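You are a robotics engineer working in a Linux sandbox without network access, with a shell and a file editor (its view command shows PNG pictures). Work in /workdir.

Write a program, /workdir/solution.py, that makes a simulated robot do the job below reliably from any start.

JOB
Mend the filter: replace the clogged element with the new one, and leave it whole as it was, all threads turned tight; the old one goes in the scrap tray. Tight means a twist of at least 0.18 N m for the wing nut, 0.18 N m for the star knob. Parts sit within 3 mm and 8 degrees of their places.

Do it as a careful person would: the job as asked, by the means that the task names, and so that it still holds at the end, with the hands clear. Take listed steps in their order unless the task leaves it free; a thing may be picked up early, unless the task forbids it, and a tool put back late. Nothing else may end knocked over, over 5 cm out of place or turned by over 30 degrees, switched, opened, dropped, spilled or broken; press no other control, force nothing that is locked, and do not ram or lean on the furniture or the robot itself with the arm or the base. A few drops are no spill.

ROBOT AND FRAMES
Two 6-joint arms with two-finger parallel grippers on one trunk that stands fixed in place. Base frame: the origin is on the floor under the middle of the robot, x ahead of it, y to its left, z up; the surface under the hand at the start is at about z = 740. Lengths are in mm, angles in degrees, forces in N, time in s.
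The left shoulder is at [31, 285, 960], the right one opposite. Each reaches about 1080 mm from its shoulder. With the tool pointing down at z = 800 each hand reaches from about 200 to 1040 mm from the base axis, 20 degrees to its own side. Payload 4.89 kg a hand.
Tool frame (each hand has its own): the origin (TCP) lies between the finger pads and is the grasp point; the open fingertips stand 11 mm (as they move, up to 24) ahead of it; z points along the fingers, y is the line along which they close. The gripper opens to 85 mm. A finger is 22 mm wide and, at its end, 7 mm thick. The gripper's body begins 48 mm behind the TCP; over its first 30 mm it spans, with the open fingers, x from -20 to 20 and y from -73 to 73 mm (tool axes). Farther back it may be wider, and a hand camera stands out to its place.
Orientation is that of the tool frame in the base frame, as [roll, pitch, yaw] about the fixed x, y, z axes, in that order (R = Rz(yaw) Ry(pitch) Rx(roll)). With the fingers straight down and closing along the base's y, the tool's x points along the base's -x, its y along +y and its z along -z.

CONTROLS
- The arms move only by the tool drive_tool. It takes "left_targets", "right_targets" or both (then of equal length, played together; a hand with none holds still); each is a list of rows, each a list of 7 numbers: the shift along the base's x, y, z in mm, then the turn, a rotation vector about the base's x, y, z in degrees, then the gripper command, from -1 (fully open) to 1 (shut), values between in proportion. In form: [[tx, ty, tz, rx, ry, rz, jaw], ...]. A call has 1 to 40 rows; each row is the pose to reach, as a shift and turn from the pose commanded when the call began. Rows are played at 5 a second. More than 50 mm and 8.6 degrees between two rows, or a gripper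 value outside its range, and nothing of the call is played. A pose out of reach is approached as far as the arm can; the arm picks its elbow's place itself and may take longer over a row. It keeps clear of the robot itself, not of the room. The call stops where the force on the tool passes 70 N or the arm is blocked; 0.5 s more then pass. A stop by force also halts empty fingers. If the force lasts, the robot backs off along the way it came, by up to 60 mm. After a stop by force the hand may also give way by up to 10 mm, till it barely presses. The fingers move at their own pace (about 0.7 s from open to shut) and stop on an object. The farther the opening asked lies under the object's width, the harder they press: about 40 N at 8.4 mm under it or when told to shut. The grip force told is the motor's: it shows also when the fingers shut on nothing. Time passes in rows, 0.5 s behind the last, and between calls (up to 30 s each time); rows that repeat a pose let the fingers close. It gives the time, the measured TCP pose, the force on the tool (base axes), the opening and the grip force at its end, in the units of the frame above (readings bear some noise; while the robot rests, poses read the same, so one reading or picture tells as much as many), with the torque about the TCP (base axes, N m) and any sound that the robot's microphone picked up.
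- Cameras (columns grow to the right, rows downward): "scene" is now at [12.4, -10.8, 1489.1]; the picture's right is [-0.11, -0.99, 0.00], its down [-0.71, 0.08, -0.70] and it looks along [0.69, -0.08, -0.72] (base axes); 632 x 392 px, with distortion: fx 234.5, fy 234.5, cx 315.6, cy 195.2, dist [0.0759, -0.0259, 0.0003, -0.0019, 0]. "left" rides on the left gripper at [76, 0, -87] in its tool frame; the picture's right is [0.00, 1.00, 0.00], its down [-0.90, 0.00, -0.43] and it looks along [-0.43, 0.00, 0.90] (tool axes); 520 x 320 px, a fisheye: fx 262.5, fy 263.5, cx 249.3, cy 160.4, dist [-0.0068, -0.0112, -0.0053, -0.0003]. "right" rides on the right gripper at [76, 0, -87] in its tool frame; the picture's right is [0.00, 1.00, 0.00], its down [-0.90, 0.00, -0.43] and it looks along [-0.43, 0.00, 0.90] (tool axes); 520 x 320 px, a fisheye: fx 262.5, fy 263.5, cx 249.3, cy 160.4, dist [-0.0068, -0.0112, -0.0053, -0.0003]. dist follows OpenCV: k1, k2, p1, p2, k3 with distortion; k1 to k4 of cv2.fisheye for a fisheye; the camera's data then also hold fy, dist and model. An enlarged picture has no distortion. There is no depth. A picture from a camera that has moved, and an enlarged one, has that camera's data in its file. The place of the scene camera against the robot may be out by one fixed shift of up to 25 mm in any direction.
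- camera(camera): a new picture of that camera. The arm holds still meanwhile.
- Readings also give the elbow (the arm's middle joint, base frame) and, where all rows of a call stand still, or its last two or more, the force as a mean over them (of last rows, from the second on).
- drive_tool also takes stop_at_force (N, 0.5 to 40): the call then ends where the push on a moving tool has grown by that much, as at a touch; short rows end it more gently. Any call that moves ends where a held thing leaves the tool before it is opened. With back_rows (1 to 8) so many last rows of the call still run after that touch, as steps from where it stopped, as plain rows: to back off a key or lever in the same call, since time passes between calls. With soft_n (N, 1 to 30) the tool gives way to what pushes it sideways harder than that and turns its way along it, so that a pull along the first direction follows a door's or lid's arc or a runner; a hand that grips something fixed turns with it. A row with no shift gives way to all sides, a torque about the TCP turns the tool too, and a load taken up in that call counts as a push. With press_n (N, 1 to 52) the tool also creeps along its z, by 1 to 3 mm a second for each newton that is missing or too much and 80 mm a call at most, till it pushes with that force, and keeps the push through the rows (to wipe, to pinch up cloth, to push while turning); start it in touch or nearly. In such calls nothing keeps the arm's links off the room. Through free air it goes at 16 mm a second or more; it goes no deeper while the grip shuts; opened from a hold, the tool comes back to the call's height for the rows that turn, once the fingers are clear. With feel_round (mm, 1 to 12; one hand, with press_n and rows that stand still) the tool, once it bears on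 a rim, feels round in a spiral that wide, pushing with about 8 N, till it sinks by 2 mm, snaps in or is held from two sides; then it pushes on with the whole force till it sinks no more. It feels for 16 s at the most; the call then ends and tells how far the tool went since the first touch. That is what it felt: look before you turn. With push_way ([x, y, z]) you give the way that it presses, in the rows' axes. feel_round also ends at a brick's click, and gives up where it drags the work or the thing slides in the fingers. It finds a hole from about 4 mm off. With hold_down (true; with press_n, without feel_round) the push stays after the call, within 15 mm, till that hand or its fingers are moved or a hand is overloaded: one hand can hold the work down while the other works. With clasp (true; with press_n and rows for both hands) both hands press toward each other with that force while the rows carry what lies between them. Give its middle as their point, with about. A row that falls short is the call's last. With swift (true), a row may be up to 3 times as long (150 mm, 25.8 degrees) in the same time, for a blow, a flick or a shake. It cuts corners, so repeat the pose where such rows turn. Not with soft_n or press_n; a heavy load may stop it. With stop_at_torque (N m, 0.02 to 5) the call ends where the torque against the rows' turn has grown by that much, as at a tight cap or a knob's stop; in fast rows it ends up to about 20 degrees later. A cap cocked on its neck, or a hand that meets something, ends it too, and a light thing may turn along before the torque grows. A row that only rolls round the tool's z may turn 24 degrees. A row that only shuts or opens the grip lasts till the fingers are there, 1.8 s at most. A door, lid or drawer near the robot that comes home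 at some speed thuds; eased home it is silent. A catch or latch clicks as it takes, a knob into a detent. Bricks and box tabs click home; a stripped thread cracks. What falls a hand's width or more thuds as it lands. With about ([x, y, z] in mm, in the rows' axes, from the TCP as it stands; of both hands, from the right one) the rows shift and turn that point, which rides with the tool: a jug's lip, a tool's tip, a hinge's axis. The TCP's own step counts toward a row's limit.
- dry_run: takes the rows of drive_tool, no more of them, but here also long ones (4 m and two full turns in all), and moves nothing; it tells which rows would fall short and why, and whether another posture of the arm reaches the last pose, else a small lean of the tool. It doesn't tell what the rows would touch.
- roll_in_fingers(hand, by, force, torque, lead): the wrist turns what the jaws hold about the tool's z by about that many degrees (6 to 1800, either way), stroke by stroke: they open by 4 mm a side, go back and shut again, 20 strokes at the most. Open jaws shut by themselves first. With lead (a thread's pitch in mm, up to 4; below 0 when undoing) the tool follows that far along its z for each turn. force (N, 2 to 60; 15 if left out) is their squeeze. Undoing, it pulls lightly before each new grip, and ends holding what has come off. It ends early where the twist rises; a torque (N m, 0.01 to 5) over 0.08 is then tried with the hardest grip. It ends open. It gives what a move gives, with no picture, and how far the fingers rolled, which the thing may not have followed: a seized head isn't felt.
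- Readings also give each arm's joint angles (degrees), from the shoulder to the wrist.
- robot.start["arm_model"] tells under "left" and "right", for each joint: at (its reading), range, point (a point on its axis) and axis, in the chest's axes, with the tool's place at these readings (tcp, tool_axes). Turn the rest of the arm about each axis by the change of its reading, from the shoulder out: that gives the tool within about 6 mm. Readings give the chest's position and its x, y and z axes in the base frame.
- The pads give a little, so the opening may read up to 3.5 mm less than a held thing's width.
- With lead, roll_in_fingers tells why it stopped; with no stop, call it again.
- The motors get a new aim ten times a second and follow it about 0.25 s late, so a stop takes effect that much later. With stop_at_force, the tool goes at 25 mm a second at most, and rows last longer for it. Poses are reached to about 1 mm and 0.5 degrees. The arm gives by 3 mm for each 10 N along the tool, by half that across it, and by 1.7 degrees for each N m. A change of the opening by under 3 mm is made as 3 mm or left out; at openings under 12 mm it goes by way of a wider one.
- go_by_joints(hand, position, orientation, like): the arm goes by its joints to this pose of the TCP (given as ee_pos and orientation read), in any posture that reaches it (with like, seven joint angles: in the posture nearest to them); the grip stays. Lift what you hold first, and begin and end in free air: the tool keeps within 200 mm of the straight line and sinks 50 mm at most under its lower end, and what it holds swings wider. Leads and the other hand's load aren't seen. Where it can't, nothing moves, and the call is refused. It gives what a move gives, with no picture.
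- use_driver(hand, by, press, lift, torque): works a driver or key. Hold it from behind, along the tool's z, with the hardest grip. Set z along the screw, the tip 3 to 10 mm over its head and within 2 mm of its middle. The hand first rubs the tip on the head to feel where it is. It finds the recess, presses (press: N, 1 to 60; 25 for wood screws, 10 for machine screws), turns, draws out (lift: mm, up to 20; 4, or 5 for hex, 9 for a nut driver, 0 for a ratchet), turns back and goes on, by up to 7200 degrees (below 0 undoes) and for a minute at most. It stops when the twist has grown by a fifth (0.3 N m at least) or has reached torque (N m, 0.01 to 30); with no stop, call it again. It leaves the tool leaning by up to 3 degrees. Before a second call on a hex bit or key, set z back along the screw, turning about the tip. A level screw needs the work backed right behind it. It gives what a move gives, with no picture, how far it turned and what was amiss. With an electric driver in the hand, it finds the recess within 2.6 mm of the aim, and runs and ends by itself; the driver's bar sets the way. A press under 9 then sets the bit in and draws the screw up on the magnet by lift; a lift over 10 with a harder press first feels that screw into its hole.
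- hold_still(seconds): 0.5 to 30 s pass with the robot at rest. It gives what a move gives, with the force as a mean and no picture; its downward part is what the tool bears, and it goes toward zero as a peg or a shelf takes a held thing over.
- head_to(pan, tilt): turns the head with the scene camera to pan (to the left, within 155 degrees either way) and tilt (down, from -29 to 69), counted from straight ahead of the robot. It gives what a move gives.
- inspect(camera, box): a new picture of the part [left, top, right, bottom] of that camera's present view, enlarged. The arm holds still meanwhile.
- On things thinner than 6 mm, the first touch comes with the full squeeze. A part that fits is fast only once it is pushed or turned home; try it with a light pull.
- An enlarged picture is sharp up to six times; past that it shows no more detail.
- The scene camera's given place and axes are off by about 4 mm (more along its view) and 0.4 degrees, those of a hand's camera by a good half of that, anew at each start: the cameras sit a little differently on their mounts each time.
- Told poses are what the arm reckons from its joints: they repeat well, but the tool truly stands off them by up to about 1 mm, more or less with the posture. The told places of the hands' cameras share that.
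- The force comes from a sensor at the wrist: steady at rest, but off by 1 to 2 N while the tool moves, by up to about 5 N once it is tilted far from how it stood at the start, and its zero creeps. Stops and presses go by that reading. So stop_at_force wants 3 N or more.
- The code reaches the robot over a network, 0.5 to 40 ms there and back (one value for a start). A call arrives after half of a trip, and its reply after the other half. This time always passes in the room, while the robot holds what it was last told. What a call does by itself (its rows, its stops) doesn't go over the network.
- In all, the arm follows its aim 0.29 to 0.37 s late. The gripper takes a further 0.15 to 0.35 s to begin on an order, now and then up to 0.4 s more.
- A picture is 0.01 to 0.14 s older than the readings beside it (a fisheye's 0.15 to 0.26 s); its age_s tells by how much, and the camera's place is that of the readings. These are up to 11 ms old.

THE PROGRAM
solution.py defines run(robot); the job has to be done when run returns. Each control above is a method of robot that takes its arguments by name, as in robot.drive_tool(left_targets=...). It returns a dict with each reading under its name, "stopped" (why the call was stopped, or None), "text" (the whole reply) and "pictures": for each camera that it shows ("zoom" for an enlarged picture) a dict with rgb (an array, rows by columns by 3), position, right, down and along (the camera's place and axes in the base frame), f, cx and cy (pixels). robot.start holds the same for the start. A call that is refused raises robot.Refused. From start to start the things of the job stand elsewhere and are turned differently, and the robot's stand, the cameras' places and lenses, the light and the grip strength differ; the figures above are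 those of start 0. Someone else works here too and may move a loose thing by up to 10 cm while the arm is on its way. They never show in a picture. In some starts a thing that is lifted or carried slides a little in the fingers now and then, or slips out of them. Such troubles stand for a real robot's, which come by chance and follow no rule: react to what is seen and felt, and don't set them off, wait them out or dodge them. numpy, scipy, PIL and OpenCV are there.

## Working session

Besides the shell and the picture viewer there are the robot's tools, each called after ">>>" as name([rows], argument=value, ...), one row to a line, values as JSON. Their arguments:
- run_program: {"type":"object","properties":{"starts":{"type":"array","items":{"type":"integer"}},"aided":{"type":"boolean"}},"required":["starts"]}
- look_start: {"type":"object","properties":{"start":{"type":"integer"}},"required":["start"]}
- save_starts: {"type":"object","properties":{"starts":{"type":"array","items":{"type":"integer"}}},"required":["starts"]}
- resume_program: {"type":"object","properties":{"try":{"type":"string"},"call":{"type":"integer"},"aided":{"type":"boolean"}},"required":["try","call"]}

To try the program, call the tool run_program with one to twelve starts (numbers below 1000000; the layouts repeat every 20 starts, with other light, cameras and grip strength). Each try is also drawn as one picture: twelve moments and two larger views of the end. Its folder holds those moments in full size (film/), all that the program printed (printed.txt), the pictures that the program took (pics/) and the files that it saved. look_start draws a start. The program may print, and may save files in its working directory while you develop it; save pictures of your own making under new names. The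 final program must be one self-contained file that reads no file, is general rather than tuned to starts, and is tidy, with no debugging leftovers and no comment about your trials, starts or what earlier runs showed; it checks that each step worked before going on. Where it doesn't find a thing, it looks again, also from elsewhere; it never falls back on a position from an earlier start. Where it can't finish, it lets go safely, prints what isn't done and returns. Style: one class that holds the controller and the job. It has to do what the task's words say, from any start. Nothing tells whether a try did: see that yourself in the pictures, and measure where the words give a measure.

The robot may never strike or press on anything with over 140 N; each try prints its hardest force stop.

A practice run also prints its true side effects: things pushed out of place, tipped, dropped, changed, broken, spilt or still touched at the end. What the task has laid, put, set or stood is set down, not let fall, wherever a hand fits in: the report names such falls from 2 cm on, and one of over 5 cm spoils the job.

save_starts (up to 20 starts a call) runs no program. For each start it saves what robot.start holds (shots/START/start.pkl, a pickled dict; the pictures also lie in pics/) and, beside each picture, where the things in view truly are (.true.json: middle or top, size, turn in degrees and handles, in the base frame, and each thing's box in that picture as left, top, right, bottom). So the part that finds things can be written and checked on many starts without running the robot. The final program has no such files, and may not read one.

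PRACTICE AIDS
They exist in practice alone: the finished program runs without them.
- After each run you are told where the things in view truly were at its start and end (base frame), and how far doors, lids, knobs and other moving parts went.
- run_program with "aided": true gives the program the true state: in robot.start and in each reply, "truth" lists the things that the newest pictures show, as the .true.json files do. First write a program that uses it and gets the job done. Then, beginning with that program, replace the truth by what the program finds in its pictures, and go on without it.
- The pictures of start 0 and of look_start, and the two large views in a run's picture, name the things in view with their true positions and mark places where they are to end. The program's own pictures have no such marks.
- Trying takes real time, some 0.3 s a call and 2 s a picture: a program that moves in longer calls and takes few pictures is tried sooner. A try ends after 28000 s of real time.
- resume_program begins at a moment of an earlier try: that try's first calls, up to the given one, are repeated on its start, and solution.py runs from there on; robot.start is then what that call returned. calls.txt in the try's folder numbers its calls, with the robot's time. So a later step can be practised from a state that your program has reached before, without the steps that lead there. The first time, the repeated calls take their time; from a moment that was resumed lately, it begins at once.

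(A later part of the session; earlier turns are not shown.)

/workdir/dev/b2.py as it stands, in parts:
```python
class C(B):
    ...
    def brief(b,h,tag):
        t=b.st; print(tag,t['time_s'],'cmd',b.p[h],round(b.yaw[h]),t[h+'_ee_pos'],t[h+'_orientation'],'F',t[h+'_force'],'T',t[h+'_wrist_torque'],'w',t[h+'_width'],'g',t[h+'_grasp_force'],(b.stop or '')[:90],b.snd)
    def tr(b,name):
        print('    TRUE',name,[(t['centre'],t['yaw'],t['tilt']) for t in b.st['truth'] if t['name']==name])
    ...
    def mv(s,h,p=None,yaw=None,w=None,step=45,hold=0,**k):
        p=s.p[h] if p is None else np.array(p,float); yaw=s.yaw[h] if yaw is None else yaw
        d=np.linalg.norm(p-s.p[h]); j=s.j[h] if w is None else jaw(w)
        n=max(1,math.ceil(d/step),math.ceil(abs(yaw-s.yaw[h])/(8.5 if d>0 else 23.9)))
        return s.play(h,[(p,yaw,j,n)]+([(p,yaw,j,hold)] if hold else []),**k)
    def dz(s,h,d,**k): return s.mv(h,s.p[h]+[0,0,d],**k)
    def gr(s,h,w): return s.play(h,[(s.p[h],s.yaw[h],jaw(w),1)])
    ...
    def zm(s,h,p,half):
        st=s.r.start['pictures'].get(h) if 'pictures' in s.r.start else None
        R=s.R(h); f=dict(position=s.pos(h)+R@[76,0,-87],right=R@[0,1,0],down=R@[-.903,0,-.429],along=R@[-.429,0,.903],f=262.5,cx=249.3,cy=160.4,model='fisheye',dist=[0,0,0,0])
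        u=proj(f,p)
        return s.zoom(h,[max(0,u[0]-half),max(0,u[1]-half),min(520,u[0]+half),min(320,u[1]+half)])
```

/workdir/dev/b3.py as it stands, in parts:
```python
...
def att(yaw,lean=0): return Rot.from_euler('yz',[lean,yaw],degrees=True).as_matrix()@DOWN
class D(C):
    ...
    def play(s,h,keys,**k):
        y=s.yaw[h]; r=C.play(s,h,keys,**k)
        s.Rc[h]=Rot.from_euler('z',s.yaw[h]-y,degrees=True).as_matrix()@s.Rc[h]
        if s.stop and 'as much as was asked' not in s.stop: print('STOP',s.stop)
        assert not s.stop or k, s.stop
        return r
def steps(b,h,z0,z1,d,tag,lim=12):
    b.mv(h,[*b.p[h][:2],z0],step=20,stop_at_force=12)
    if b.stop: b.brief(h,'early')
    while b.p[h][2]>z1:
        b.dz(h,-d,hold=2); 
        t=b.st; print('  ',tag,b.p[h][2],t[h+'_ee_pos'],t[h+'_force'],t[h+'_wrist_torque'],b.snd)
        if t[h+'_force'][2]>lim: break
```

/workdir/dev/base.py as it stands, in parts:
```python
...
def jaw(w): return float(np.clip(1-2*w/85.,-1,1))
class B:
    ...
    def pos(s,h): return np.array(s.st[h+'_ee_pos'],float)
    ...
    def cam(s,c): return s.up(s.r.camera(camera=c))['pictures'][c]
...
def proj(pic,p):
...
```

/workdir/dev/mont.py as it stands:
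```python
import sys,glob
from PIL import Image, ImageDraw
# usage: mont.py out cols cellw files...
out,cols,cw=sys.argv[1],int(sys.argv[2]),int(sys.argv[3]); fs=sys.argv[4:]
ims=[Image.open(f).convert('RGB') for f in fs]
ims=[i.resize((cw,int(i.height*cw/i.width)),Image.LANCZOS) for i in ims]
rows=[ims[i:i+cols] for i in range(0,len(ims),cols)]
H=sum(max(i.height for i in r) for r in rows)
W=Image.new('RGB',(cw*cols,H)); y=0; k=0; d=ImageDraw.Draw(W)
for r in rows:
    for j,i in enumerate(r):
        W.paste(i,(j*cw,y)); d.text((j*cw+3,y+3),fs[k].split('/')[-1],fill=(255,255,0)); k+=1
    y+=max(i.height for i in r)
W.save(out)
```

>>> resume_program(try="007_start0", call=75, aided=true)

```text
start 0: the program ran to its end; ended at 356 s after 98 calls; force stops 0; side effects: fl wing is still touched; picture: runs/010_start0/film.png
truly, at the start (base frame, mm): new element middle [643.0, -268.0, 772.0], turned 146.0 degrees; filter hood middle [620.0, -130.0, 843.0], turned -90.0 degrees; star knob middle [620.0, -130.0, 919.0], turned -90.0 degrees; scrap top [700.0, 230.0, 744.0], turned -90.0 degrees
truly, at the end (base frame, mm): new element middle [621.0, -130.0, 812.0], turned 146.0 degrees; retaining plate middle [620.0, -129.0, 849.0], turned -90.0 degrees; filter hood middle [470.0, -250.0, 803.0], turned -90.0 degrees; wing nut middle [620.0, -130.0, 877.0], turned 90.0 degrees; star knob middle [471.0, -30.0, 753.0], turned -1.0 degrees; clogged element middle [620.0, 68.0, 772.0], turned -90.0 degrees; scrap top [700.0, 230.0, 744.0], turned -90.0 degrees; leaflet middle [887.0, -346.0, 873.0], turned -102.0 degrees; scrap tray middle [700.0, 230.0, 755.0], turned -90.0 degrees
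([621.0, -130.0, 812.0], 146.0, 0)]
    TRUE new element [([621.0, -130.0, 812.0], 146.0, 0)]
   pl 955.0 [620.2, -129.3, 955.1] [1.1, -0.7, 0.2] [0.1, 0.15, 0.01] []
   pl 953.0 [620.2, -129.6, 952.9] [0.8, -0.8, -0.2] [0.09, 0.12, 0.0] []
   pl 951.0 [620.3, -129.2, 950.9] [1.2, -0.9, 0.1] [0.12, 0.15, 0.0] []
   pl 949.0 [620.1, -129.5, 948.9] [0.6, -0.8, -0.3] [0.11, 0.06, 0.0] []
   pl 947.0 [620.1, -129.2, 946.9] [0.8, -1.1, -0.1] [0.16, 0.11, 0.0] []
   pl 909.0 [620.1, -129.2, 908.5] [0.7, 0.1, -0.3] [-0.02, 0.09, 0.0] []
   pl 906.0 [620.1, -129.4, 906.4] [0.2, -0.3, 0.0] [0.04, 0.01, 0.0] []
   pl 903.0 [620.1, -129.3, 903.0] [0.2, -0.4, -0.2] [0.06, 0.01, 0.0] []
   pl 900.0 [620.1, -129.4, 899.9] [0.5, -0.6, -0.6] [0.08, 0.07, -0.01] []
   pl 897.0 [619.9, -129.3, 896.6] [0.0, -0.3, 0.0] [0.04, -0.03, 0.0] []
   pl 882.0 [619.9, -129.1, 882.0] [0.3, -0.5, -0.1] [0.05, 0.03, 0.01] []
   pl 880.0 [619.9, -129.2, 880.0] [0.5, -0.7, 0.3] [0.09, 0.06, 0.01] []
   pl 878.0 [620.0, -129.3, 877.8] [0.6, -0.7, 0.2] [0.11, 0.07, -0.01] []
   pl 876.0 [619.9, -129.4, 875.6] [0.6, -0.8, -0.4] [0.11, 0.06, 0.01] []
   pl 874.0 [619.9, -129.2, 875.2] [0.3, -1.1, 2.7] [0.04, 0.07, -0.02] []
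   pl 872.0 [620.0, -129.2, 875.1] [-0.7, -1.9, 7.2] [0.28, 0.1, 0.0] []
    TRUE retaining plate [([620.0, -129.0, 849.0], -90.0, 0)]
    TRUE retaining plate [([620.0, -129.0, 849.0], -90.0, 0)]
nut 333.0 cmd [520.   60.  765.5] -25 [519.9, 59.9, 764.9] [-179.9, 0.1, 155.1] F [0.3, -0.8, 0.3] T [0.12, 0.04, -0.01] w 16.0 g 40.2  []
   nut 945.0 [620.7, -129.8, 945.2] [1.3, -0.2, 0.7] [0.02, 0.16, 0.01] []
   nut 943.0 [620.6, -130.0, 943.2] [0.7, -0.2, -0.6] [0.03, 0.07, 0.0] []
   nut 941.0 [620.8, -129.8, 941.1] [0.7, -0.5, 0.3] [0.06, 0.09, 0.01] []
   nut 939.0 [620.9, -129.9, 939.0] [0.6, -0.8, -0.2] [0.09, 0.07, 0.0] []
   nut 937.0 [620.7, -130.0, 936.8] [0.2, -0.8, -0.1] [0.1, 0.03, 0.0] []
   nut 901.0 [621.1, -130.0, 901.1] [1.6, -0.6, 0.0] [0.06, 0.22, 0.01] []
   nut 899.0 [621.1, -130.1, 898.8] [1.6, -0.3, 0.1] [0.03, 0.21, 0.0] []
   nut 897.0 [620.9, -129.9, 897.4] [0.1, -0.1, 2.1] [0.05, 0.12, 0.0] []
   nut 895.0 [620.4, -129.8, 895.1] [-1.0, 0.0, 0.3] [0.01, 0.11, 0.0] []
   nut 893.0 [620.2, -129.8, 892.9] [-1.4, -0.5, -0.8] [0.12, 0.21, -0.01] []
   nut 891.0 [620.2, -129.8, 892.9] [-3.8, -1.2, 4.5] [0.12, 0.24, -0.02] []
   nut 889.0 [620.2, -129.8, 892.9] [-4.9, -1.7, 8.8] [0.14, 0.27, -0.01] []
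    TRUE wing nut [([620.0, -130.0, 877.0], 90.0, 0)]
```

```bash
cd /workdir; cat runs/010_start0/printed.txt | cut -c1-170 | head -30; tail -2 runs/010_start0/calls.txt; cd /workdir/runs/010_start0/pics; python3 ../../../dev/mont.py /workdir/pics/m.png 5 330 $(ls *_zoom.png | tail -14) 
```

```text
tilted 230.9 cmd [ 620. -138.  950.] -90 [620.2, -138.5, 949.9] [179.9, -25.0, 89.6] F [0.9, -1.7, 0.7] T [0.19, 0.13, 0.05] w 76.4 g 0.0  []
down 236.0 cmd [ 620. -138.  843.] -90 [620.2, -138.2, 843.6] [179.8, -25.0, 89.8] F [0.8, -0.6, 0.6] T [0.06, 0.1, 0.05] w 76.4 g 0.0  []
old 238.2 cmd [ 620. -138.  843.] -90 [620.3, -138.3, 843.7] [179.9, -25.0, 89.7] F [1.2, -0.4, 2.8] T [0.1, 0.18, 0.04] w 58.0 g 38.9  []
old 239.4 cmd [ 620. -138.  847.] -90 [619.7, -138.4, 846.9] [179.9, -25.0, 89.8] F [1.3, -1.3, -0.5] T [0.16, 0.16, 0.07] w 58.0 g 39.7  []
old 241.2 cmd [ 620. -138.  858.] -90 [619.8, -138.4, 857.8] [179.8, -25.0, 89.8] F [0.6, -1.6, -0.8] T [0.21, 0.08, 0.02] w 58.0 g 39.7  []
    TRUE clogged element [([620.0, -130.0, 826.0], -90.0, 0)]
    TRUE clogged element [([620.0, -130.0, 967.0], -90.0, 0)]
set 248.3 cmd [620.   60.  803.5] -90 [620.2, 59.7, 803.5] [179.9, -25.0, 89.8] F [1.5, -1.5, -0.3] T [0.24, 0.17, 0.05] w 58.0 g 39.7 stopped in row 7 (right hand): the 
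    TRUE clogged element [([620.0, 68.0, 772.0], -90.0, 0)]
new 259.1 cmd [ 643. -276.  803.] -90 [643.2, -276.1, 802.9] [-179.9, -25.0, 89.8] F [1.4, -0.7, 1.1] T [0.04, 0.19, 0.05] w 58.0 g 39.4  []
    TRUE new element [([621.0, -129.0, 969.0], 146.0, 0)]
   el 856.0 [621.3, -138.0, 855.6] [1.3, -2.4, 0.3] [0.26, 0.18, 0.08] []
   el 854.0 [621.4, -138.1, 854.2] [0.6, -2.1, 0.0] [0.25, 0.08, 0.04] []
   el 852.0 [621.3, -137.9, 851.8] [1.1, -1.2, 0.1] [0.13, 0.15, 0.06] []
   el 850.0 [621.4, -138.0, 850.1] [0.1, -1.6, 1.3] [0.18, 0.26, 0.07] []
   el 848.0 [620.9, -138.2, 847.8] [-0.8, -1.4, -0.6] [0.09, 0.12, 0.01] []
   el 846.0 [621.2, -138.4, 846.0] [-2.0, -1.9, 0.4] [0.09, 0.33, 0.07] []
   el 844.0 [620.7, -137.9, 843.9] [-0.7, -3.4, 0.3] [0.1, 0.26, 0.06] []
   el 842.0 [620.9, -138.2, 842.7] [-2.8, -2.6, 2.7] [0.15, 0.3, 0.05] []
   el 840.0 [620.7, -138.3, 842.5] [-0.7, -1.7, 5.1] [0.25, 0.22, 0.07] []
   el 838.0 [620.8, -138.3, 842.5] [-5.6, -2.7, 11.5] [0.26, 0.18, 0.09] []
   el 836.0 [620.8, -138.4, 842.5] [-7.3, -3.3, 16.8] [0.27, 0.42, 0.15] []
    TRUE new element [([621.0, -130.0, 812.0], 146.0, 0)]
    TRUE new element [([621.0, -130.0, 812.0], 146.0, 0)]
   pl 955.0 [620.2, -129.3, 955.1] [1.1, -0.7, 0.2] [0.1, 0.15, 0.01] []
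   pl 953.0 [620.2, -129.6, 952.9] [0.8, -0.8, -0.2] [0.09, 0.12, 0.0] []
   pl 951.0 [620.3, -129.2, 950.9] [1.2, -0.9, 0.1] [0.12, 0.15, 0.0] []
   pl 949.0 [620.1, -129.5, 948.9] [0.6, -0.8, -0.3] [0.11, 0.06, 0.0] []
   pl 947.0 [620.1, -129.2, 946.9] [0.8, -1.1, -0.1] [0.16, 0.11, 0.0] []
   pl 909.0 [620.1, -129.2, 908.5] [0.7, 0.1, -0.3] [-0.02, 0.09, 0.0] []
172 356.3 s drive_tool
173 356.3 s inspect
```

View /workdir/pics/m.png

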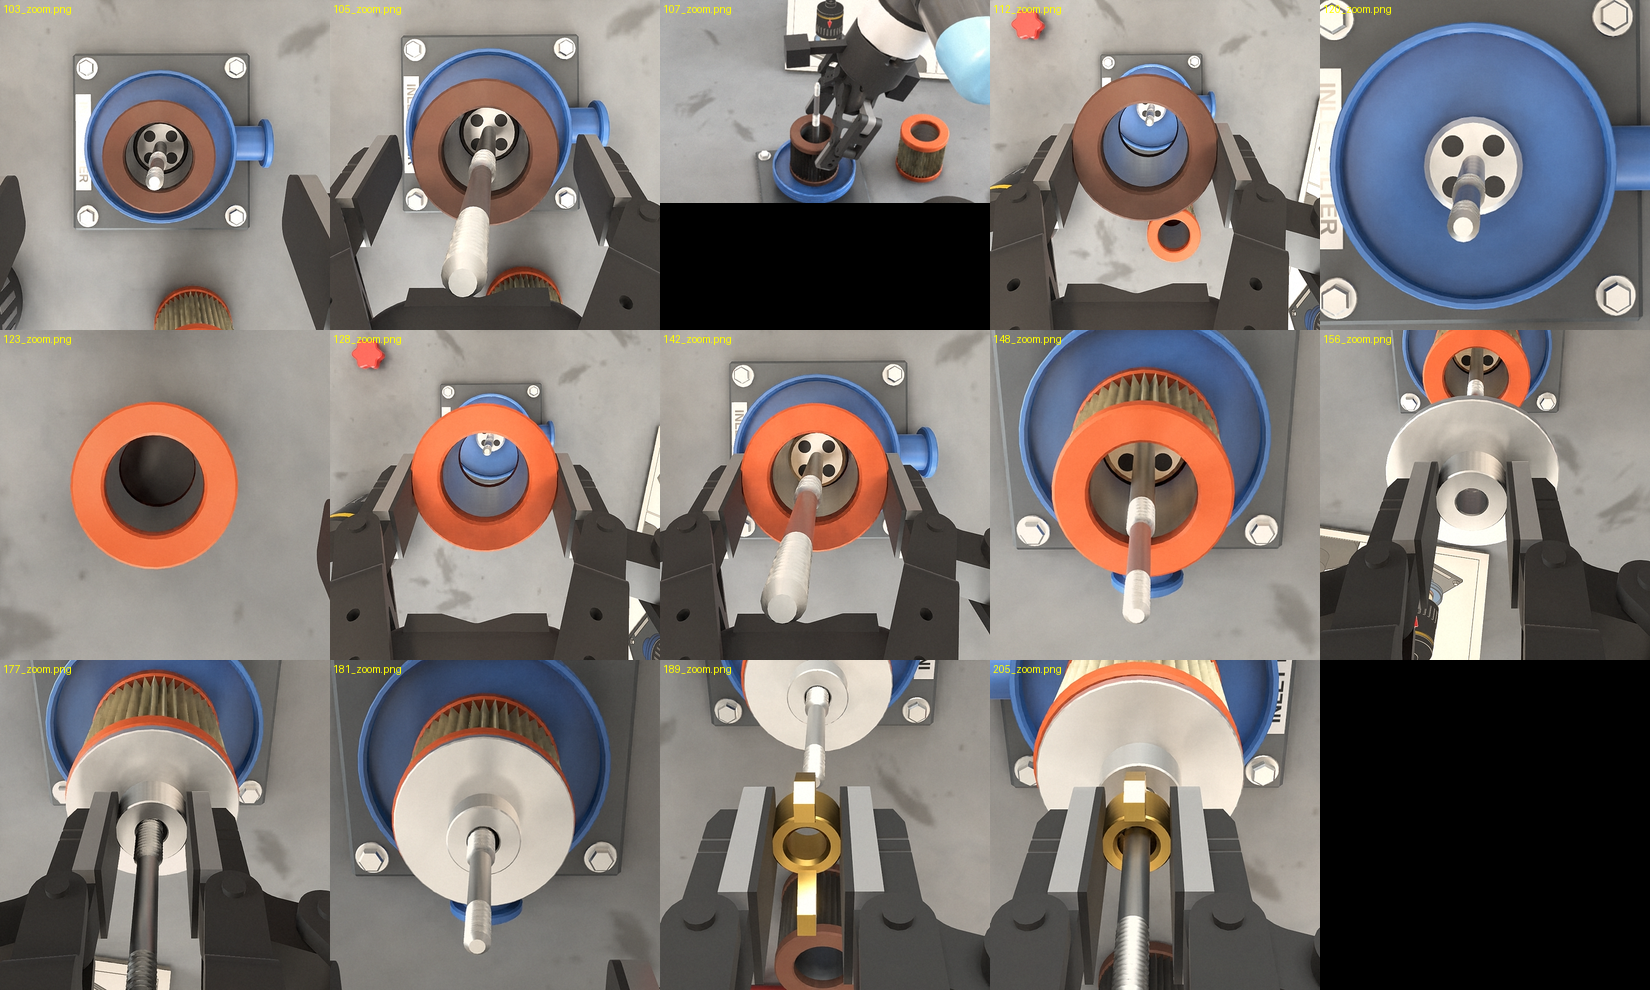

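```bash
cd /workdir; cat > dev/e1.py <<'E'
def screw(b,h,span,pitch,wopen,name,nfast):
    a=b.yaw[h]; Z=np.array([0,0,1.]); n=math.ceil(span/23.9)
    z=b.pos(h)[2]; p=b.p[h].copy(); p[2]=z-2
    b.mv(h,p); b.play(h,[(p,a-span,1,n),(p,a-span,1,3)]); b.brief(h,'first'); b.tr(name)
    p[2]=z-pitch*span/360
    b.mv(h,p+3*Z,hold=3); b.brief(h,'pull'); b.tr(name)
    for i in range(1,20):
        b.play(h,[(p,a-span,1,1),(p,a-span,jaw(wopen),1),(p,a,jaw(wopen),n),(p,a,jaw(wopen),1),(p,a,1,1)])
        m=n if i<nfast else n*2
        b.play(h,[(p,a-span,1,m),(p,a-span,1,2)],stop_at_torque=0.1); b.brief(h,f'in{i}'); b.tr(name)
        if b.stop: break
        p=p-Z*pitch*span/360
    for i in range(14):
        b.mv(h,yaw=b.yaw[h]-3,hold=3); b.brief(h,'slow'); b.tr(name)
        if b.st[h+'_wrist_torque'][2]>0.4: break
def run(robot):
    b=D(robot); h='right'
    F=np.array([620,-130,0.])
    b.p[h]=F+[0.7,0,889]; b.yaw[h]=90; b.Rc[h]=att(90)
    b.mv(h,F+[0,0,891])
    screw(b,h,180,1.25,50,'wing nut',9)
    b.gr(h,50); b.brief(h,'open'); b.tr('wing nut'); b.mv(h,F+[0,0,960]); b.mv(h,yaw=0); b.zm(h,F+[0,0,870],50)
    H=np.array([470,-250,0.])
    b.mv(h,H+[0,0,960],w=55); b.mv(h,H+[0,0,875.5],step=15); b.gr(h,0); b.mv(h,H+[0,0,1065]); b.mv(h,F+[1,0,1065])
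    steps(b,h,956,940,2,'hood'); steps(b,h,928,908,2,'hood',6); b.tr('filter hood'); b.dz(h,1); b.gr(h,55); b.mv(h,F+[0,0,970]); b.zm(h,F+[0,0,900],60); b.tr('filter hood')
    K=np.array([471,-30,0.])
    b.mv(h,K+[0,0,970],w=55); b.mv(h,K+[0,0,800]); b.mv(h,K+[0,0,771],step=10); b.gr(h,0); b.mv(h,K+[0,0,970]); b.mv(h,F+[0,0.7,970]); b.mv(h,yaw=150); b.cam(h)
    steps(b,h,953,935,1.5,'knob',6); b.tr('star knob'); b.mv(h,[620,-130,b.p[h][2]])
    screw(b,h,300,1.0,46,'star knob',6)
    b.gr(h,50); b.brief(h,'open'); b.tr('star knob'); b.mv(h,F+[0,0,990]); b.cam(h)
E
cat dev/base.py dev/b2.py dev/b3.py dev/e1.py > solution.py
```

```text
(no output)
```

>>> resume_program(try="010_start0", call=173, aided=true)

```text
start 0: the program ran to its end; ended at 708 s after 131 calls; force stops 0; side effects: none; picture: runs/011_start0/film.png
truly, at the start (base frame, mm): new element middle [643.0, -268.0, 772.0], turned 146.0 degrees; filter hood middle [620.0, -130.0, 843.0], turned -90.0 degrees; star knob middle [620.0, -130.0, 919.0], turned -90.0 degrees; scrap top [700.0, 230.0, 744.0], turned -90.0 degrees
truly, at the end (base frame, mm): new element middle [621.0, -130.0, 812.0], turned 146.0 degrees; retaining plate middle [620.0, -129.0, 849.0], turned -90.0 degrees; filter hood middle [621.0, -130.0, 843.0], turned -90.0 degrees; wing nut middle [620.0, -130.0, 870.0], turned 85.0 degrees; star knob middle [705.0, 115.0, 754.0], turned -65.0 degrees; clogged element middle [619.0, 69.0, 772.0], turned -89.0 degrees; scrap top [700.0, 230.0, 744.0], turned -90.0 degrees; leaflet middle [887.0, -346.0, 873.0], turned -102.0 degrees; scrap tray middle [700.0, 230.0, 755.0], turned -90.0 degrees
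, 0.1, -64.8] F [0.4, -1.5, 0.1] T [0.2, 0.04, 0.01] w 0.0 g 29.8  []
    TRUE star knob [([705.0, 115.0, 754.0], -65.0, 61)]
slow 690.4 cmd [ 620.  -130.   942.7] 112 [619.8, -129.7, 942.7] [-180.0, 0.1, -68.0] F [0.8, -1.5, -0.3] T [0.21, 0.1, 0.0] w 0.0 g 29.9  []
    TRUE star knob [([705.0, 115.0, 754.0], -65.0, 61)]
slow 691.8 cmd [ 620.  -130.   942.7] 109 [619.7, -129.7, 942.7] [180.0, 0.1, -70.8] F [0.5, -1.1, 0.4] T [0.16, 0.08, 0.0] w 0.0 g 29.1  []
    TRUE star knob [([705.0, 115.0, 754.0], -65.0, 61)]
slow 693.2 cmd [ 620.  -130.   942.7] 106 [619.7, -129.7, 942.7] [180.0, 0.1, -74.1] F [0.7, -1.1, 0.2] T [0.16, 0.08, 0.0] w 0.0 g 29.7  []
    TRUE star knob [([705.0, 115.0, 754.0], -65.0, 61)]
slow 694.7 cmd [ 620.  -130.   942.7] 103 [619.7, -129.7, 942.7] [-180.0, 0.1, -77.0] F [-0.2, -0.7, 0.2] T [0.1, -0.03, 0.01] w 0.0 g 30.0  []
    TRUE star knob [([705.0, 115.0, 754.0], -65.0, 61)]
slow 696.1 cmd [ 620.  -130.   942.7] 100 [619.7, -129.7, 942.7] [-180.0, 0.1, -80.2] F [0.6, -1.1, -0.5] T [0.15, 0.08, 0.0] w 0.0 g 29.2  []
    TRUE star knob [([705.0, 115.0, 754.0], -65.0, 61)]
slow 697.5 cmd [ 620.  -130.   942.7] 97 [619.7, -129.6, 942.7] [180.0, 0.1, -83.1] F [0.6, -0.6, 0.0] T [0.09, 0.09, 0.0] w 0.0 g 29.5  []
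    TRUE star knob [([705.0, 115.0, 754.0], -65.0, 61)]
slow 699.0 cmd [ 620.  -130.   942.7] 94 [619.7, -129.6, 942.7] [180.0, 0.1, -85.9] F [0.0, -0.7, -0.1] T [0.1, -0.01, -0.01] w 0.0 g 29.6  []
    TRUE star knob [([705.0, 115.0, 754.0], -65.0, 61)]
slow 700.4 cmd [ 620.  -130.   942.7] 91 [619.6, -129.6, 942.7] [180.0, 0.1, -89.1] F [0.6, -0.8, -0.5] T [0.11, 0.07, 0.01] w 0.0 g 29.7  []
    TRUE star knob [([705.0, 115.0, 754.0], -65.0, 61)]
slow 701.9 cmd [ 620.  -130.   942.7] 88 [619.6, -129.6, 942.7] [-180.0, 0.1, -92.0] F [0.7, -0.9, -0.1] T [0.13, 0.1, -0.01] w 0.0 g 29.1  []
    TRUE star knob [([705.0, 115.0, 754.0], -65.0, 61)]
slow 703.3 cmd [ 620.  -130.   942.7] 85 [619.6, -129.6, 942.7] [180.0, 0.1, -94.8] F [0.8, -0.6, 0.4] T [0.09, 0.1, -0.01] w 0.0 g 29.8  []
    TRUE star knob [([705.0, 115.0, 754.0], -65.0, 61)]
slow 704.8 cmd [ 620.  -130.   942.7] 82 [619.6, -129.6, 942.8] [-180.0, 0.1, -97.9] F [0.5, -1.2, 0.1] T [0.17, 0.06, 0.0] w 0.0 g 29.0  []
    TRUE star knob [([705.0, 115.0, 754.0], -65.0, 61)]
open 706.6 cmd [ 620.  -130.   942.7] 82 [619.8, -129.6, 942.8] [-180.0, 0.1, -97.9] F [0.4, -0.9, 0.2] T [0.13, 0.06, 0.0] w 49.6 g 0.0  []
    TRUE star knob [([705.0, 115.0, 754.0], -65.0, 61)]
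```

```bash
cd /workdir; cat runs/011_start0/printed.txt | sed -e 's/cmd \[[^]]*\]//' -e 's/stopped in row/SIR/' | tr '\n' '~' | sed 's/~    TRUE[a-z ]*/ /g' | tr '~' '\n' | sed -e 's/\[-\?1[78][0-9.]*, [-0-9.]*, /[/' | cut -c1-210 | head -62
```

```text
first 360.9  -90 [619.9, -129.8, 892.0] [90.1] F [0.2, -0.2, 3.0] T [0.02, 0.05, -0.01] w 16.0 g 40.1  [] [([620.0, -130.0, 877.0], -90.0, 0)]
pull 362.3  -90 [619.9, -129.8, 892.0] [90.1] F [0.6, 0.3, -8.2] T [-0.01, 0.01, -0.02] w 16.0 g 40.2  [] [([620.0, -130.0, 877.0], -90.0, 0)]
in1 370.5  -90 [619.8, -130.1, 891.6] [90.2] F [0.4, -0.4, 0.6] T [0.05, 0.08, -0.01] w 16.0 g 39.7  [] [([620.0, -130.0, 876.0], 90.0, 0)]
in2 378.8  -90 [620.0, -129.7, 891.3] [90.1] F [0.8, 0.1, 0.0] T [-0.04, 0.09, -0.01] w 16.0 g 39.6  [] [([620.0, -130.0, 876.0], -90.0, 0)]
in3 386.8  -90 [619.9, -129.9, 890.3] [90.0] F [0.5, -0.7, 1.0] T [0.08, 0.05, -0.03] w 16.0 g 39.6  [] [([620.0, -130.0, 875.0], 90.0, 0)]
in4 394.9  -90 [619.8, -130.1, 889.9] [89.9] F [0.4, 0.0, -0.3] T [-0.04, 0.07, 0.0] w 16.0 g 39.9  [] [([620.0, -130.0, 874.0], -90.0, 0)]
in5 402.1  -90 [619.8, -129.6, 889.3] [90.0] F [1.1, -0.9, -0.3] T [0.15, 0.09, -0.01] w 16.0 g 40.2  [] [([620.0, -130.0, 874.0], 89.0, 0)]
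in6 410.6  -90 [619.9, -129.8, 888.8] [90.0] F [0.3, -0.2, 0.2] T [0.03, 0.02, 0.0] w 16.0 g 39.5  [] [([620.0, -130.0, 873.0], -91.0, 0)]
in7 418.8  -90 [620.0, -130.1, 888.3] [90.0] F [0.2, -0.1, 0.2] T [0.0, 0.08, -0.01] w 16.0 g 39.6  [] [([620.0, -130.0, 872.0], 89.0, 0)]
in8 427.1  -90 [619.7, -129.7, 887.1] [90.1] F [0.3, -0.1, -2.4] T [0.04, -0.01, -0.04] w 16.0 g 40.0  [] [([620.0, -130.0, 872.0], -91.0, 0)]
in9 437.6  -90 [619.8, -129.6, 887.8] [90.0] F [1.6, -0.7, 2.9] T [0.07, 0.14, 0.01] w 16.0 g 39.7  [] [([620.0, -130.0, 871.0], 89.0, 0)]
in10 447.8  -90 [619.9, -130.0, 886.2] [90.1] F [0.0, -0.3, 0.1] T [0.06, 0.01, -0.03] w 16.0 g 39.5  [] [([620.0, -130.0, 871.0], -91.0, 0)]
STOP SIR 17 (right hand): the torque grew by the amount asked; the commanded pose is now the measured one
in11 457.4  -82 [619.9, -129.7, 886.6] [98.5] F [0.0, -0.6, 0.7] T [0.11, -0.07, -0.02] w 15.6 g 39.8 SIR 17 (right hand): the torque grew by the amount asked; the commanded pose is [] [([620.0, -130.0, 870.0],
slow 458.8  -85 [619.9, -129.7, 886.6] [95.9] F [0.0, -0.7, 0.5] T [0.13, -0.11, 0.01] w 15.6 g 39.9  [] [([620.0, -130.0, 870.0], 104.0, 0)]
slow 460.2  -88 [619.9, -129.7, 886.6] [92.9] F [-0.4, -1.3, 0.9] T [0.15, 0.09, 0.03] w 15.6 g 40.4  [] [([620.0, -130.0, 870.0], 102.0, 0)]
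slow 461.7  -91 [619.9, -129.6, 886.6] [90.0] F [1.0, -0.2, 0.0] T [0.05, -0.02, 0.08] w 15.6 g 39.5  [] [([620.0, -130.0, 870.0], 102.0, 0)]
slow 463.1  -94 [619.9, -129.6, 886.6] [86.9] F [0.0, -0.9, -0.1] T [0.12, -0.15, 0.05] w 15.6 g 40.2  [] [([620.0, -130.0, 870.0], 101.0, 0)]
slow 464.6  -97 [619.9, -129.6, 886.6] [84.2] F [0.7, -1.1, -0.1] T [0.15, 0.07, 0.1] w 16.0 g 40.0  [] [([620.0, -130.0, 870.0], 100.0, 0)]
slow 466.0  -100 [619.9, -129.6, 886.6] [81.0] F [0.4, -0.8, -0.3] T [0.13, 0.07, 0.11] w 16.0 g 39.7  [] [([620.0, -130.0, 870.0], 99.0, 0)]
slow 467.4  -103 [620.0, -129.6, 886.6] [78.1] F [1.1, 0.4, 0.0] T [-0.02, 0.02, 0.09] w 16.0 g 40.1  [] [([620.0, -130.0, 870.0], 99.0, 0)]
slow 468.9  -106 [620.0, -129.5, 886.6] [74.9] F [0.8, -0.2, 0.4] T [0.03, 0.13, 0.11] w 16.0 g 39.9  [] [([620.0, -130.0, 870.0], 99.0, 0)]
slow 470.3  -109 [620.0, -129.6, 886.6] [72.0] F [-0.4, -1.5, 0.6] T [0.08, 0.07, 0.16] w 16.0 g 39.7  [] [([620.0, -130.0, 870.0], 97.0, 0)]
slow 471.8  -112 [619.9, -129.7, 886.6] [69.3] F [-0.4, -1.6, 1.3] T [0.07, 0.09, 0.24] w 16.0 g 40.1  [] [([620.0, -130.0, 870.0], 95.0, 0)]
slow 473.2  -115 [619.9, -129.7, 886.6] [66.4] F [-0.3, -0.8, 1.6] T [0.07, 0.02, 0.25] w 16.0 g 40.2  [] [([620.0, -130.0, 870.0], 92.0, 0)]
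slow 474.6  -118 [619.9, -129.7, 886.6] [63.3] F [-0.4, -1.6, 0.7] T [0.06, -0.17, 0.24] w 16.0 g 39.9  [] [([620.0, -130.0, 870.0], 90.0, 0)]
slow 476.1  -121 [619.9, -129.7, 886.6] [60.5] F [-0.1, -1.1, 1.0] T [-0.09, -0.13, 0.34] w 16.0 g 40.2  [] [([620.0, -130.0, 870.0], 87.0, 0)]
slow 477.5  -124 [619.9, -129.7, 886.6] [57.5] F [0.6, -1.6, 0.1] T [0.34, 0.13, 0.25] w 16.0 g 40.0  [] [([620.0, -130.0, 870.0], 85.0, 0)]
open 479.0  -124 [619.9, -129.7, 886.6] [56.9] F [0.6, -0.8, -0.1] T [0.11, 0.08, 0.0] w 50.4 g 0.0  [] [([620.0, -130.0, 870.0], 85.0, 0)]
   hood 954.0 [621.2, -129.6, 954.3] [0.6, -1.0, -0.9] [0.13, 0.07, 0.01] []
   hood 952.0 [621.3, -129.8, 952.7] [0.2, -0.7, -1.0] [0.1, 0.0, 0.02] []
   hood 950.0 [621.2, -129.8, 949.9] [-0.1, -1.1, -1.6] [0.15, -0.01, 0.02] []
   hood 948.0 [621.4, -129.7, 948.3] [0.1, -0.9, -2.0] [0.12, 0.01, 0.03] []
   hood 946.0 [621.3, -129.7, 946.2] [0.5, -1.0, -1.1] [0.14, 0.06, 0.01] []
   hood 944.0 [621.3, -129.7, 944.6] [0.1, -1.1, -0.9] [0.16, 0.01, 0.01] []
   hood 942.0 [621.2, -129.7, 942.4] [0.0, -0.7, -1.5] [0.09, -0.02, 0.0] []
   hood 940.0 [620.5, -129.6, 940.1] [-0.1, -1.0, -1.9] [0.15, -0.03, 0.01] []
   hood 926.0 [620.8, -129.8, 926.3] [0.1, -1.2, -1.6] [0.17, 0.03, 0.01] []
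   hood 924.0 [620.7, -129.6, 924.2] [0.3, -0.7, -1.4] [0.1, 0.03, 0.01] []
   hood 922.0 [620.6, -129.7, 922.4] [-0.1, -1.0, -1.8] [0.13, 0.01, 0.0] []
   hood 920.0 [620.6, -129.7, 920.3] [0.3, -1.7, -1.2] [0.23, 0.02, 0.01] []
   hood 918.0 [620.5, -129.7, 918.7] [-0.9, -1.2, -1.9] [0.16, -0.11, 0.01] []
   hood 916.0 [620.4, -129.8, 916.8] [0.1, -1.3, -2.0] [0.18, -0.01, 0.03] []
   hood 914.0 [620.4, -129.8, 916.5] [0.4, -0.5, 1.8] [0.14, 0.02, 0.0] []
   hood 912.0 [620.4, -129.8, 916.4] [-1.4, -2.3, 6.7] [0.42, 0.05, -0.09] [] [([621.0, -130.0, 843.0], -90.0, 0)] [([621.0, -130.0, 843.0], -90.0, 0)]
   knob 951.5 [619.8, -129.1, 952.1] [0.3, -0.7, -0.2] [0.1, 0.01, 0.01] []
   knob 950.0 [619.9, -129.1, 951.2] [0.6, -1.1, 2.4] [0.14, 0.05, 0.02] []
   knob 948.5 [619.9, -129.1, 951.2] [0.3, -0.9, 5.0] [0.07, 0.1, 0.02] []
   knob 947.0 [619.9, -129.1, 951.2] [-0.4, -1.5, 8.9] [0.1, 0.13, 0.01] [] [([624.0, -131.0, 932.0], 149.0, 1)]
first 544.7  -150 [619.7, -130.4, 951.1] [30.3] F [0.3, -0.8, 5.6] T [0.04, -0.01, 0.02] w 32.4 g 39.7  [] [([624.0, -128.0, 932.0], -151.0, 1)]
pull 546.1  -150 [619.6, -129.6, 953.9] [30.3] F [-0.2, -0.2, 0.0] T [0.03, -0.05, 0.0] w 32.4 g 39.9  [] [([624.0, -128.0, 935.0], -151.0, 1)]
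in1 555.4  -150 [619.8, -129.6, 951.2] [30.6] F [0.6, -0.7, 0.3] T [0.09, 0.06, 0.0] w 0.0 g 29.4  [] [([705.0, 115.0, 754.0], -65.0, 61)]
in2 565.1  -150 [619.6, -129.8, 950.2] [30.4] F [0.2, -0.7, -0.2] T [0.09, 0.02, 0.0] w 0.0 g 30.7  [] [([705.0, 115.0, 754.0], -65.0, 61)]
in3 574.3  -150 [619.6, -129.6, 949.5] [30.3] F [0.1, -0.6, 0.4] T [0.08, 0.01, 0.01] w 0.0 g 31.6  [] [([705.0, 115.0, 754.0], -65.0, 61)]
in4 583.6  -150 [619.8, -129.6, 948.7] [30.4] F [0.9, 0.0, -0.1] T [0.0, 0.15, 0.02] w 0.0 g 30.0  [] [([705.0, 115.0, 754.0], -65.0, 61)]
in5 593.0  -150 [619.7, -129.5, 947.5] [30.2] F [0.2, -0.3, -0.1] T [0.04, 0.03, 0.0] w 0.0 g 28.7  [] [([705.0, 115.0, 754.0], -65.0, 61)]
in6 605.1  -150 [619.8, -129.6, 946.8] [30.3] F [0.1, -0.6, 0.2] T [0.08, 0.0, 0.01] w 0.0 g 31.2  [] [([705.0, 115.0, 754.0], -65.0, 61)]
in7 617.6  -150 [619.6, -129.7, 946.1] [30.1] F [0.8, -0.7, 0.3] T [0.11, 0.11, 0.0] w 0.0 g 31.6  [] [([705.0, 115.0, 754.0], -65.0, 61)]
in8 629.6  -150 [619.5, -129.9, 945.3] [30.2] F [0.8, -0.5, 1.2] T [0.04, 0.11, 0.01] w 0.0 g 27.8  [] [([705.0, 115.0, 754.0], -65.0, 61)]
in9 641.5  -150 [619.4, -130.0, 944.6] [30.5] F [0.6, -0.4, -0.3] T [0.05, 0.08, 0.0] w 0.0 g 31.1  [] [([705.0, 115.0, 754.0], -65.0, 61)]
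in10 653.3  -150 [619.6, -129.3, 943.8] [30.2] F [0.3, -1.0, -0.2] T [0.13, 0.03, -0.01] w 0.0 g 31.1  [] [([705.0, 115.0, 754.0], -65.0, 61)]
in11 665.4  -150 [619.4, -129.5, 942.7] [30.1] F [0.6, -1.7, -0.2] T [0.23, 0.08, 0.01] w 0.0 g 22.8  [] [([705.0, 115.0, 754.0], -65.0, 61)]
```

```bash
cd /workdir/runs/011_start0; ls pics/*.png | tail -5; grep -n camera calls.txt | tail -3; python3 ../../dev/mont.py /workdir/pics/m.png 2 640 $(ls pics/*.png | tail -4)
```

```text
pics/207_zoom.png
pics/256_zoom.png
pics/284_zoom.png
pics/293_right.png
pics/350_right.png
81:81 236.1 s camera
252:252 532.0 s camera
304:304 707.7 s camera
```

View /workdir/pics/m.png

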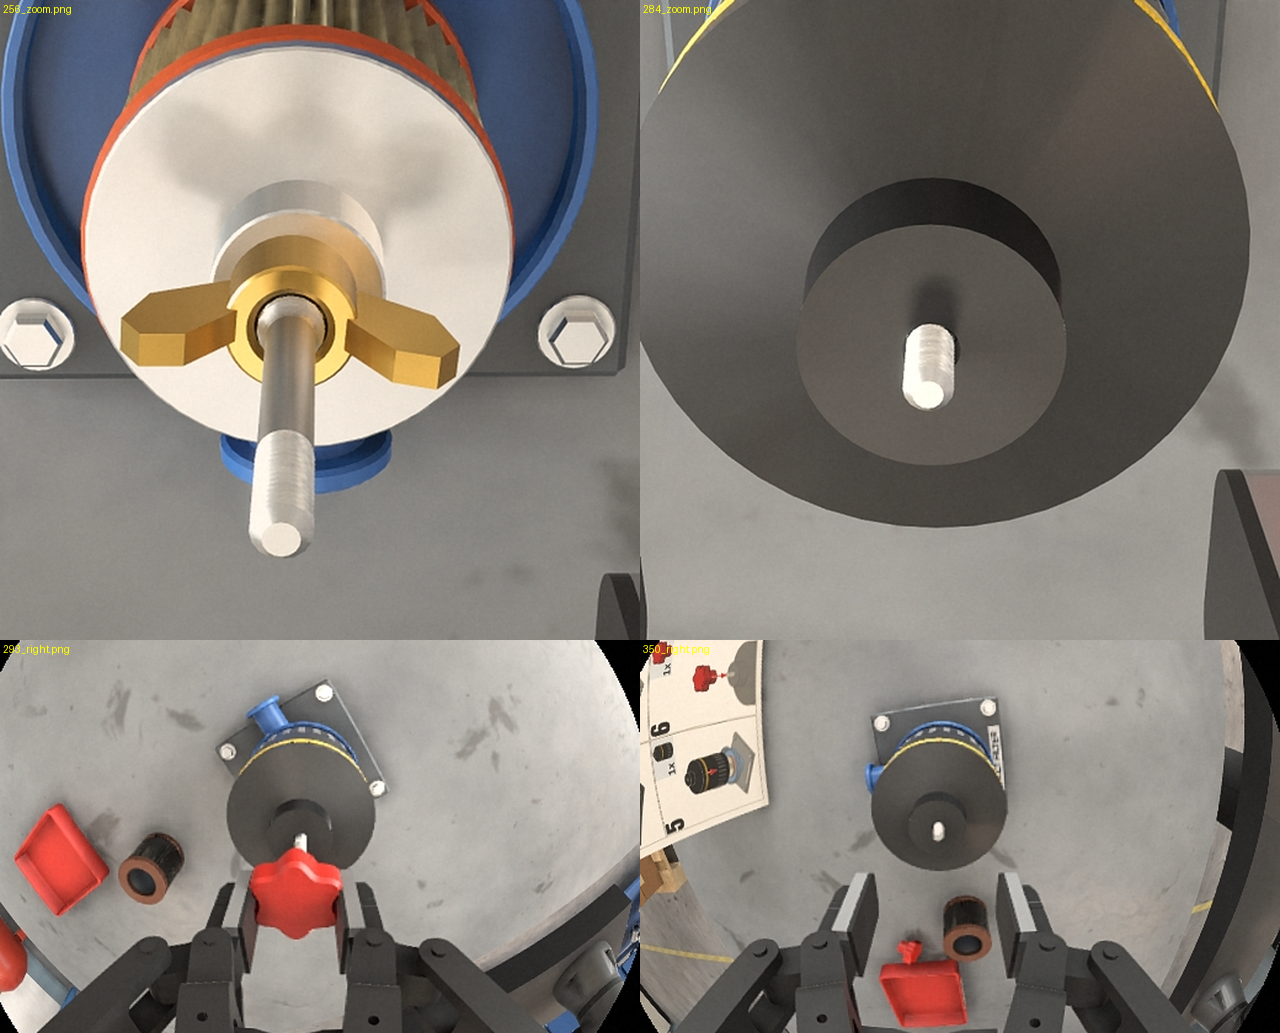

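```bash
cd /workdir; python3 - <<'E'
import pickle
from PIL import Image
W=Image.new('RGB',(400*4,246*4))
for i,s in enumerate([2,3,4,9,12,13,17,18]):
    st=pickle.load(open(f'shots/{s}/start.pkl','rb'))
    for j,c in enumerate(['right','left']):
        k=2*i+j
        W.paste(Image.fromarray(st['pictures'][c]['rgb']).resize((400,246)),(400*(k%4),246*(k//4)))
W.save('pics/m.png')
E
```

```text
(no output)
```

View /workdir/pics/m.png

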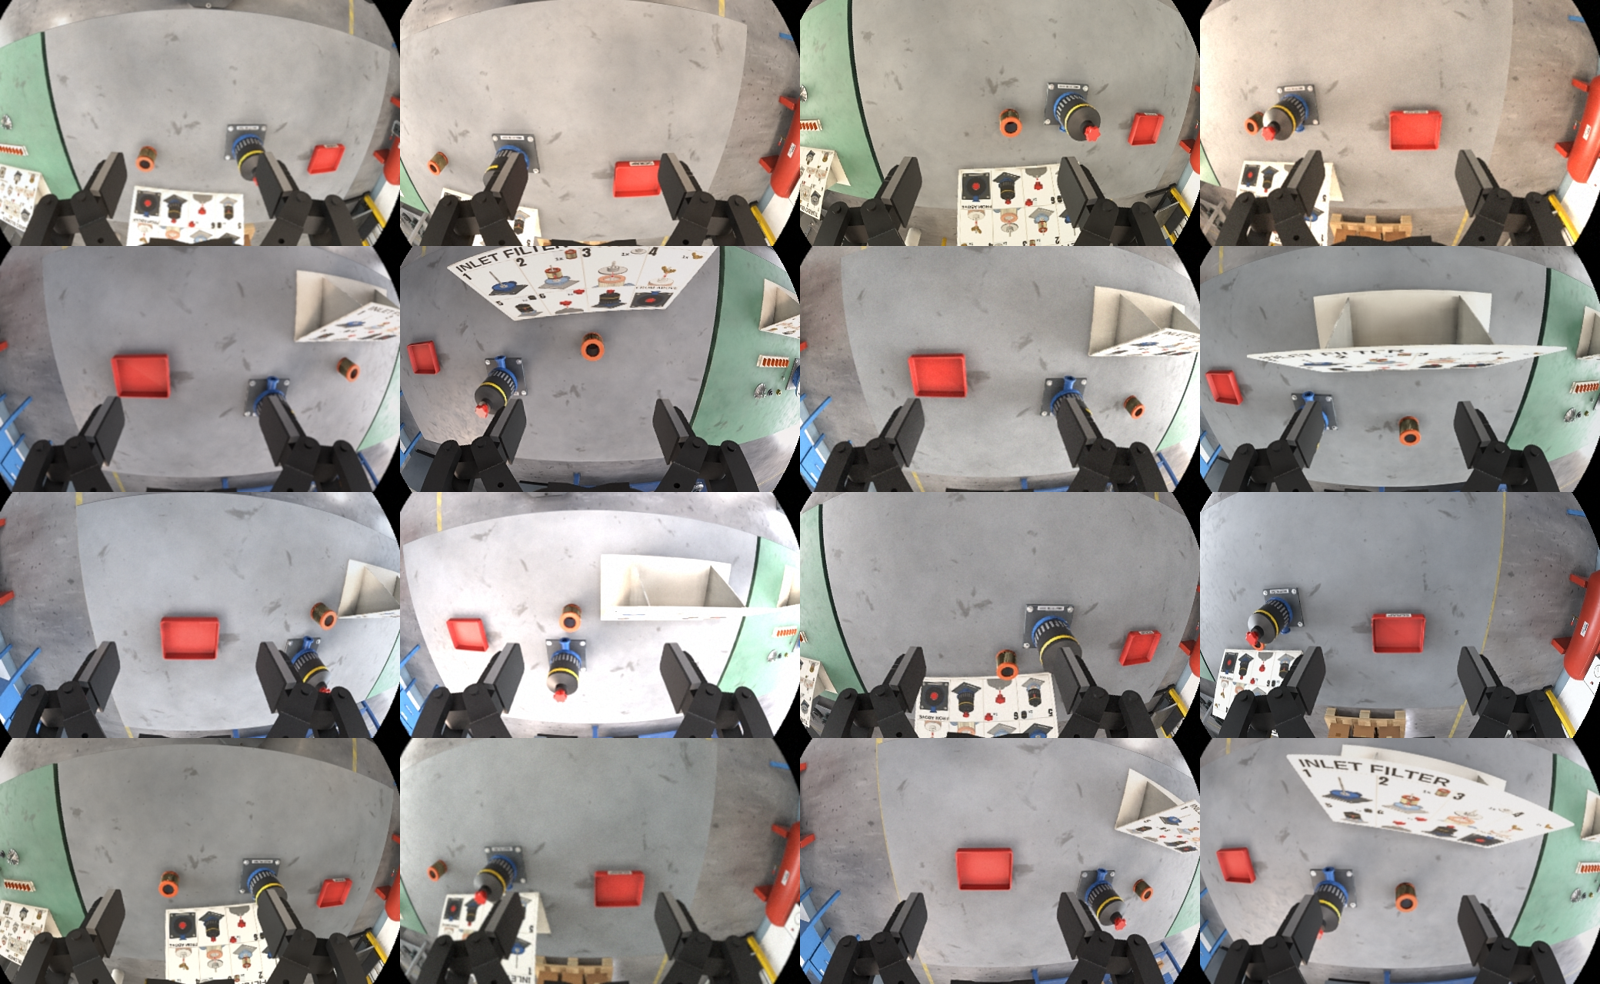

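```bash
cd /workdir; cat > dev/util.py <<'E'
import json,pickle,glob,numpy as np,cv2
from PIL import Image
LEAF={0:(887,-346,-102),1:(907,-286,-84),2:(1031,-122,-96),3:(938,-148,-87),4:(489,287,94),5:(948,-98,-92),6:(960,-178,-77),7:(946,-253,-96),8:(900,-254,-103),9:(542,291,92),10:(950,-152,-90),11:(859,-250,-83),12:(590,587,83),14:(523,209,85),15:(815,-346,-92),18:(567,328,80)}
def start(s): return pickle.load(open(f'/workdir/shots/{s}/start.pkl','rb'))
def truth(s):
    th={}
    for f in glob.glob(f'/workdir/shots/{s}/pics/*.true.json'):
        for t in json.load(open(f))['things']: th[t['name']]=t
    return th
def load(png):
    p=json.load(open(png[:-4]+'.json'))
    p={k:(np.array(v) if isinstance(v,list) else v) for k,v in p.items()}
    p['rgb']=np.array(Image.open(png).convert('RGB')); return p
def sheet(ims,cols,out,w=None):
    if w: ims=[cv2.resize(i,(w,int(i.shape[0]*w/i.shape[1])),interpolation=cv2.INTER_AREA) for i in ims]
    H=max(i.shape[0] for i in ims); W=max(i.shape[1] for i in ims); rows=-(-len(ims)//cols)
    S=np.zeros((H*rows,W*cols,3),np.uint8)
    for k,i in enumerate(ims): S[H*(k//cols):H*(k//cols)+i.shape[0],W*(k%cols):W*(k%cols)+i.shape[1]]=i
    Image.fromarray(S).save(out)
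E
python3 - <<'E'
import sys; sys.path.insert(0,'dev')
from util import *; from base import proj
ims=[]
for s,c,box in [(4,'scene',(0,130,420,350)),(9,'left',(40,20,500,260)),(12,'left',(200,40,520,200)),(0,'scene',(200,90,440,240))]:
    p=start(s)['pictures'][c]; x,y,a=LEAF[s]; a=np.radians(a)
    u=np.array([np.cos(a),np.sin(a),0]); v=np.array([np.sin(a),-np.cos(a),0]); C=np.array([x,y,740.]); Z=np.array([0,0,1])
    k=800/(box[2]-box[0])
    im=cv2.resize(p['rgb'][box[1]:box[3],box[0]:box[2]],None,fx=k,fy=k,interpolation=cv2.INTER_CUBIC)
    pts=[C+u*i+v*j+Z*h for i in(-210,210) for j,h in((96,0),(-96,0),(0,265))]
    t=truth(s); pts+=[np.array(t['star knob']['centre'])+[0,0,13],np.array(t['new element']['centre'])+[0,0,32]]
    for q in pts:
        w=(proj(p,q)-box[:2]+.5)*k-.5; cv2.circle(im,(int(w[0]),int(w[1])),3,(0,255,0),-1)
    ims.append(im)
sheet(ims,2,'pics/m.png')
E
```

```text
(no output)
```

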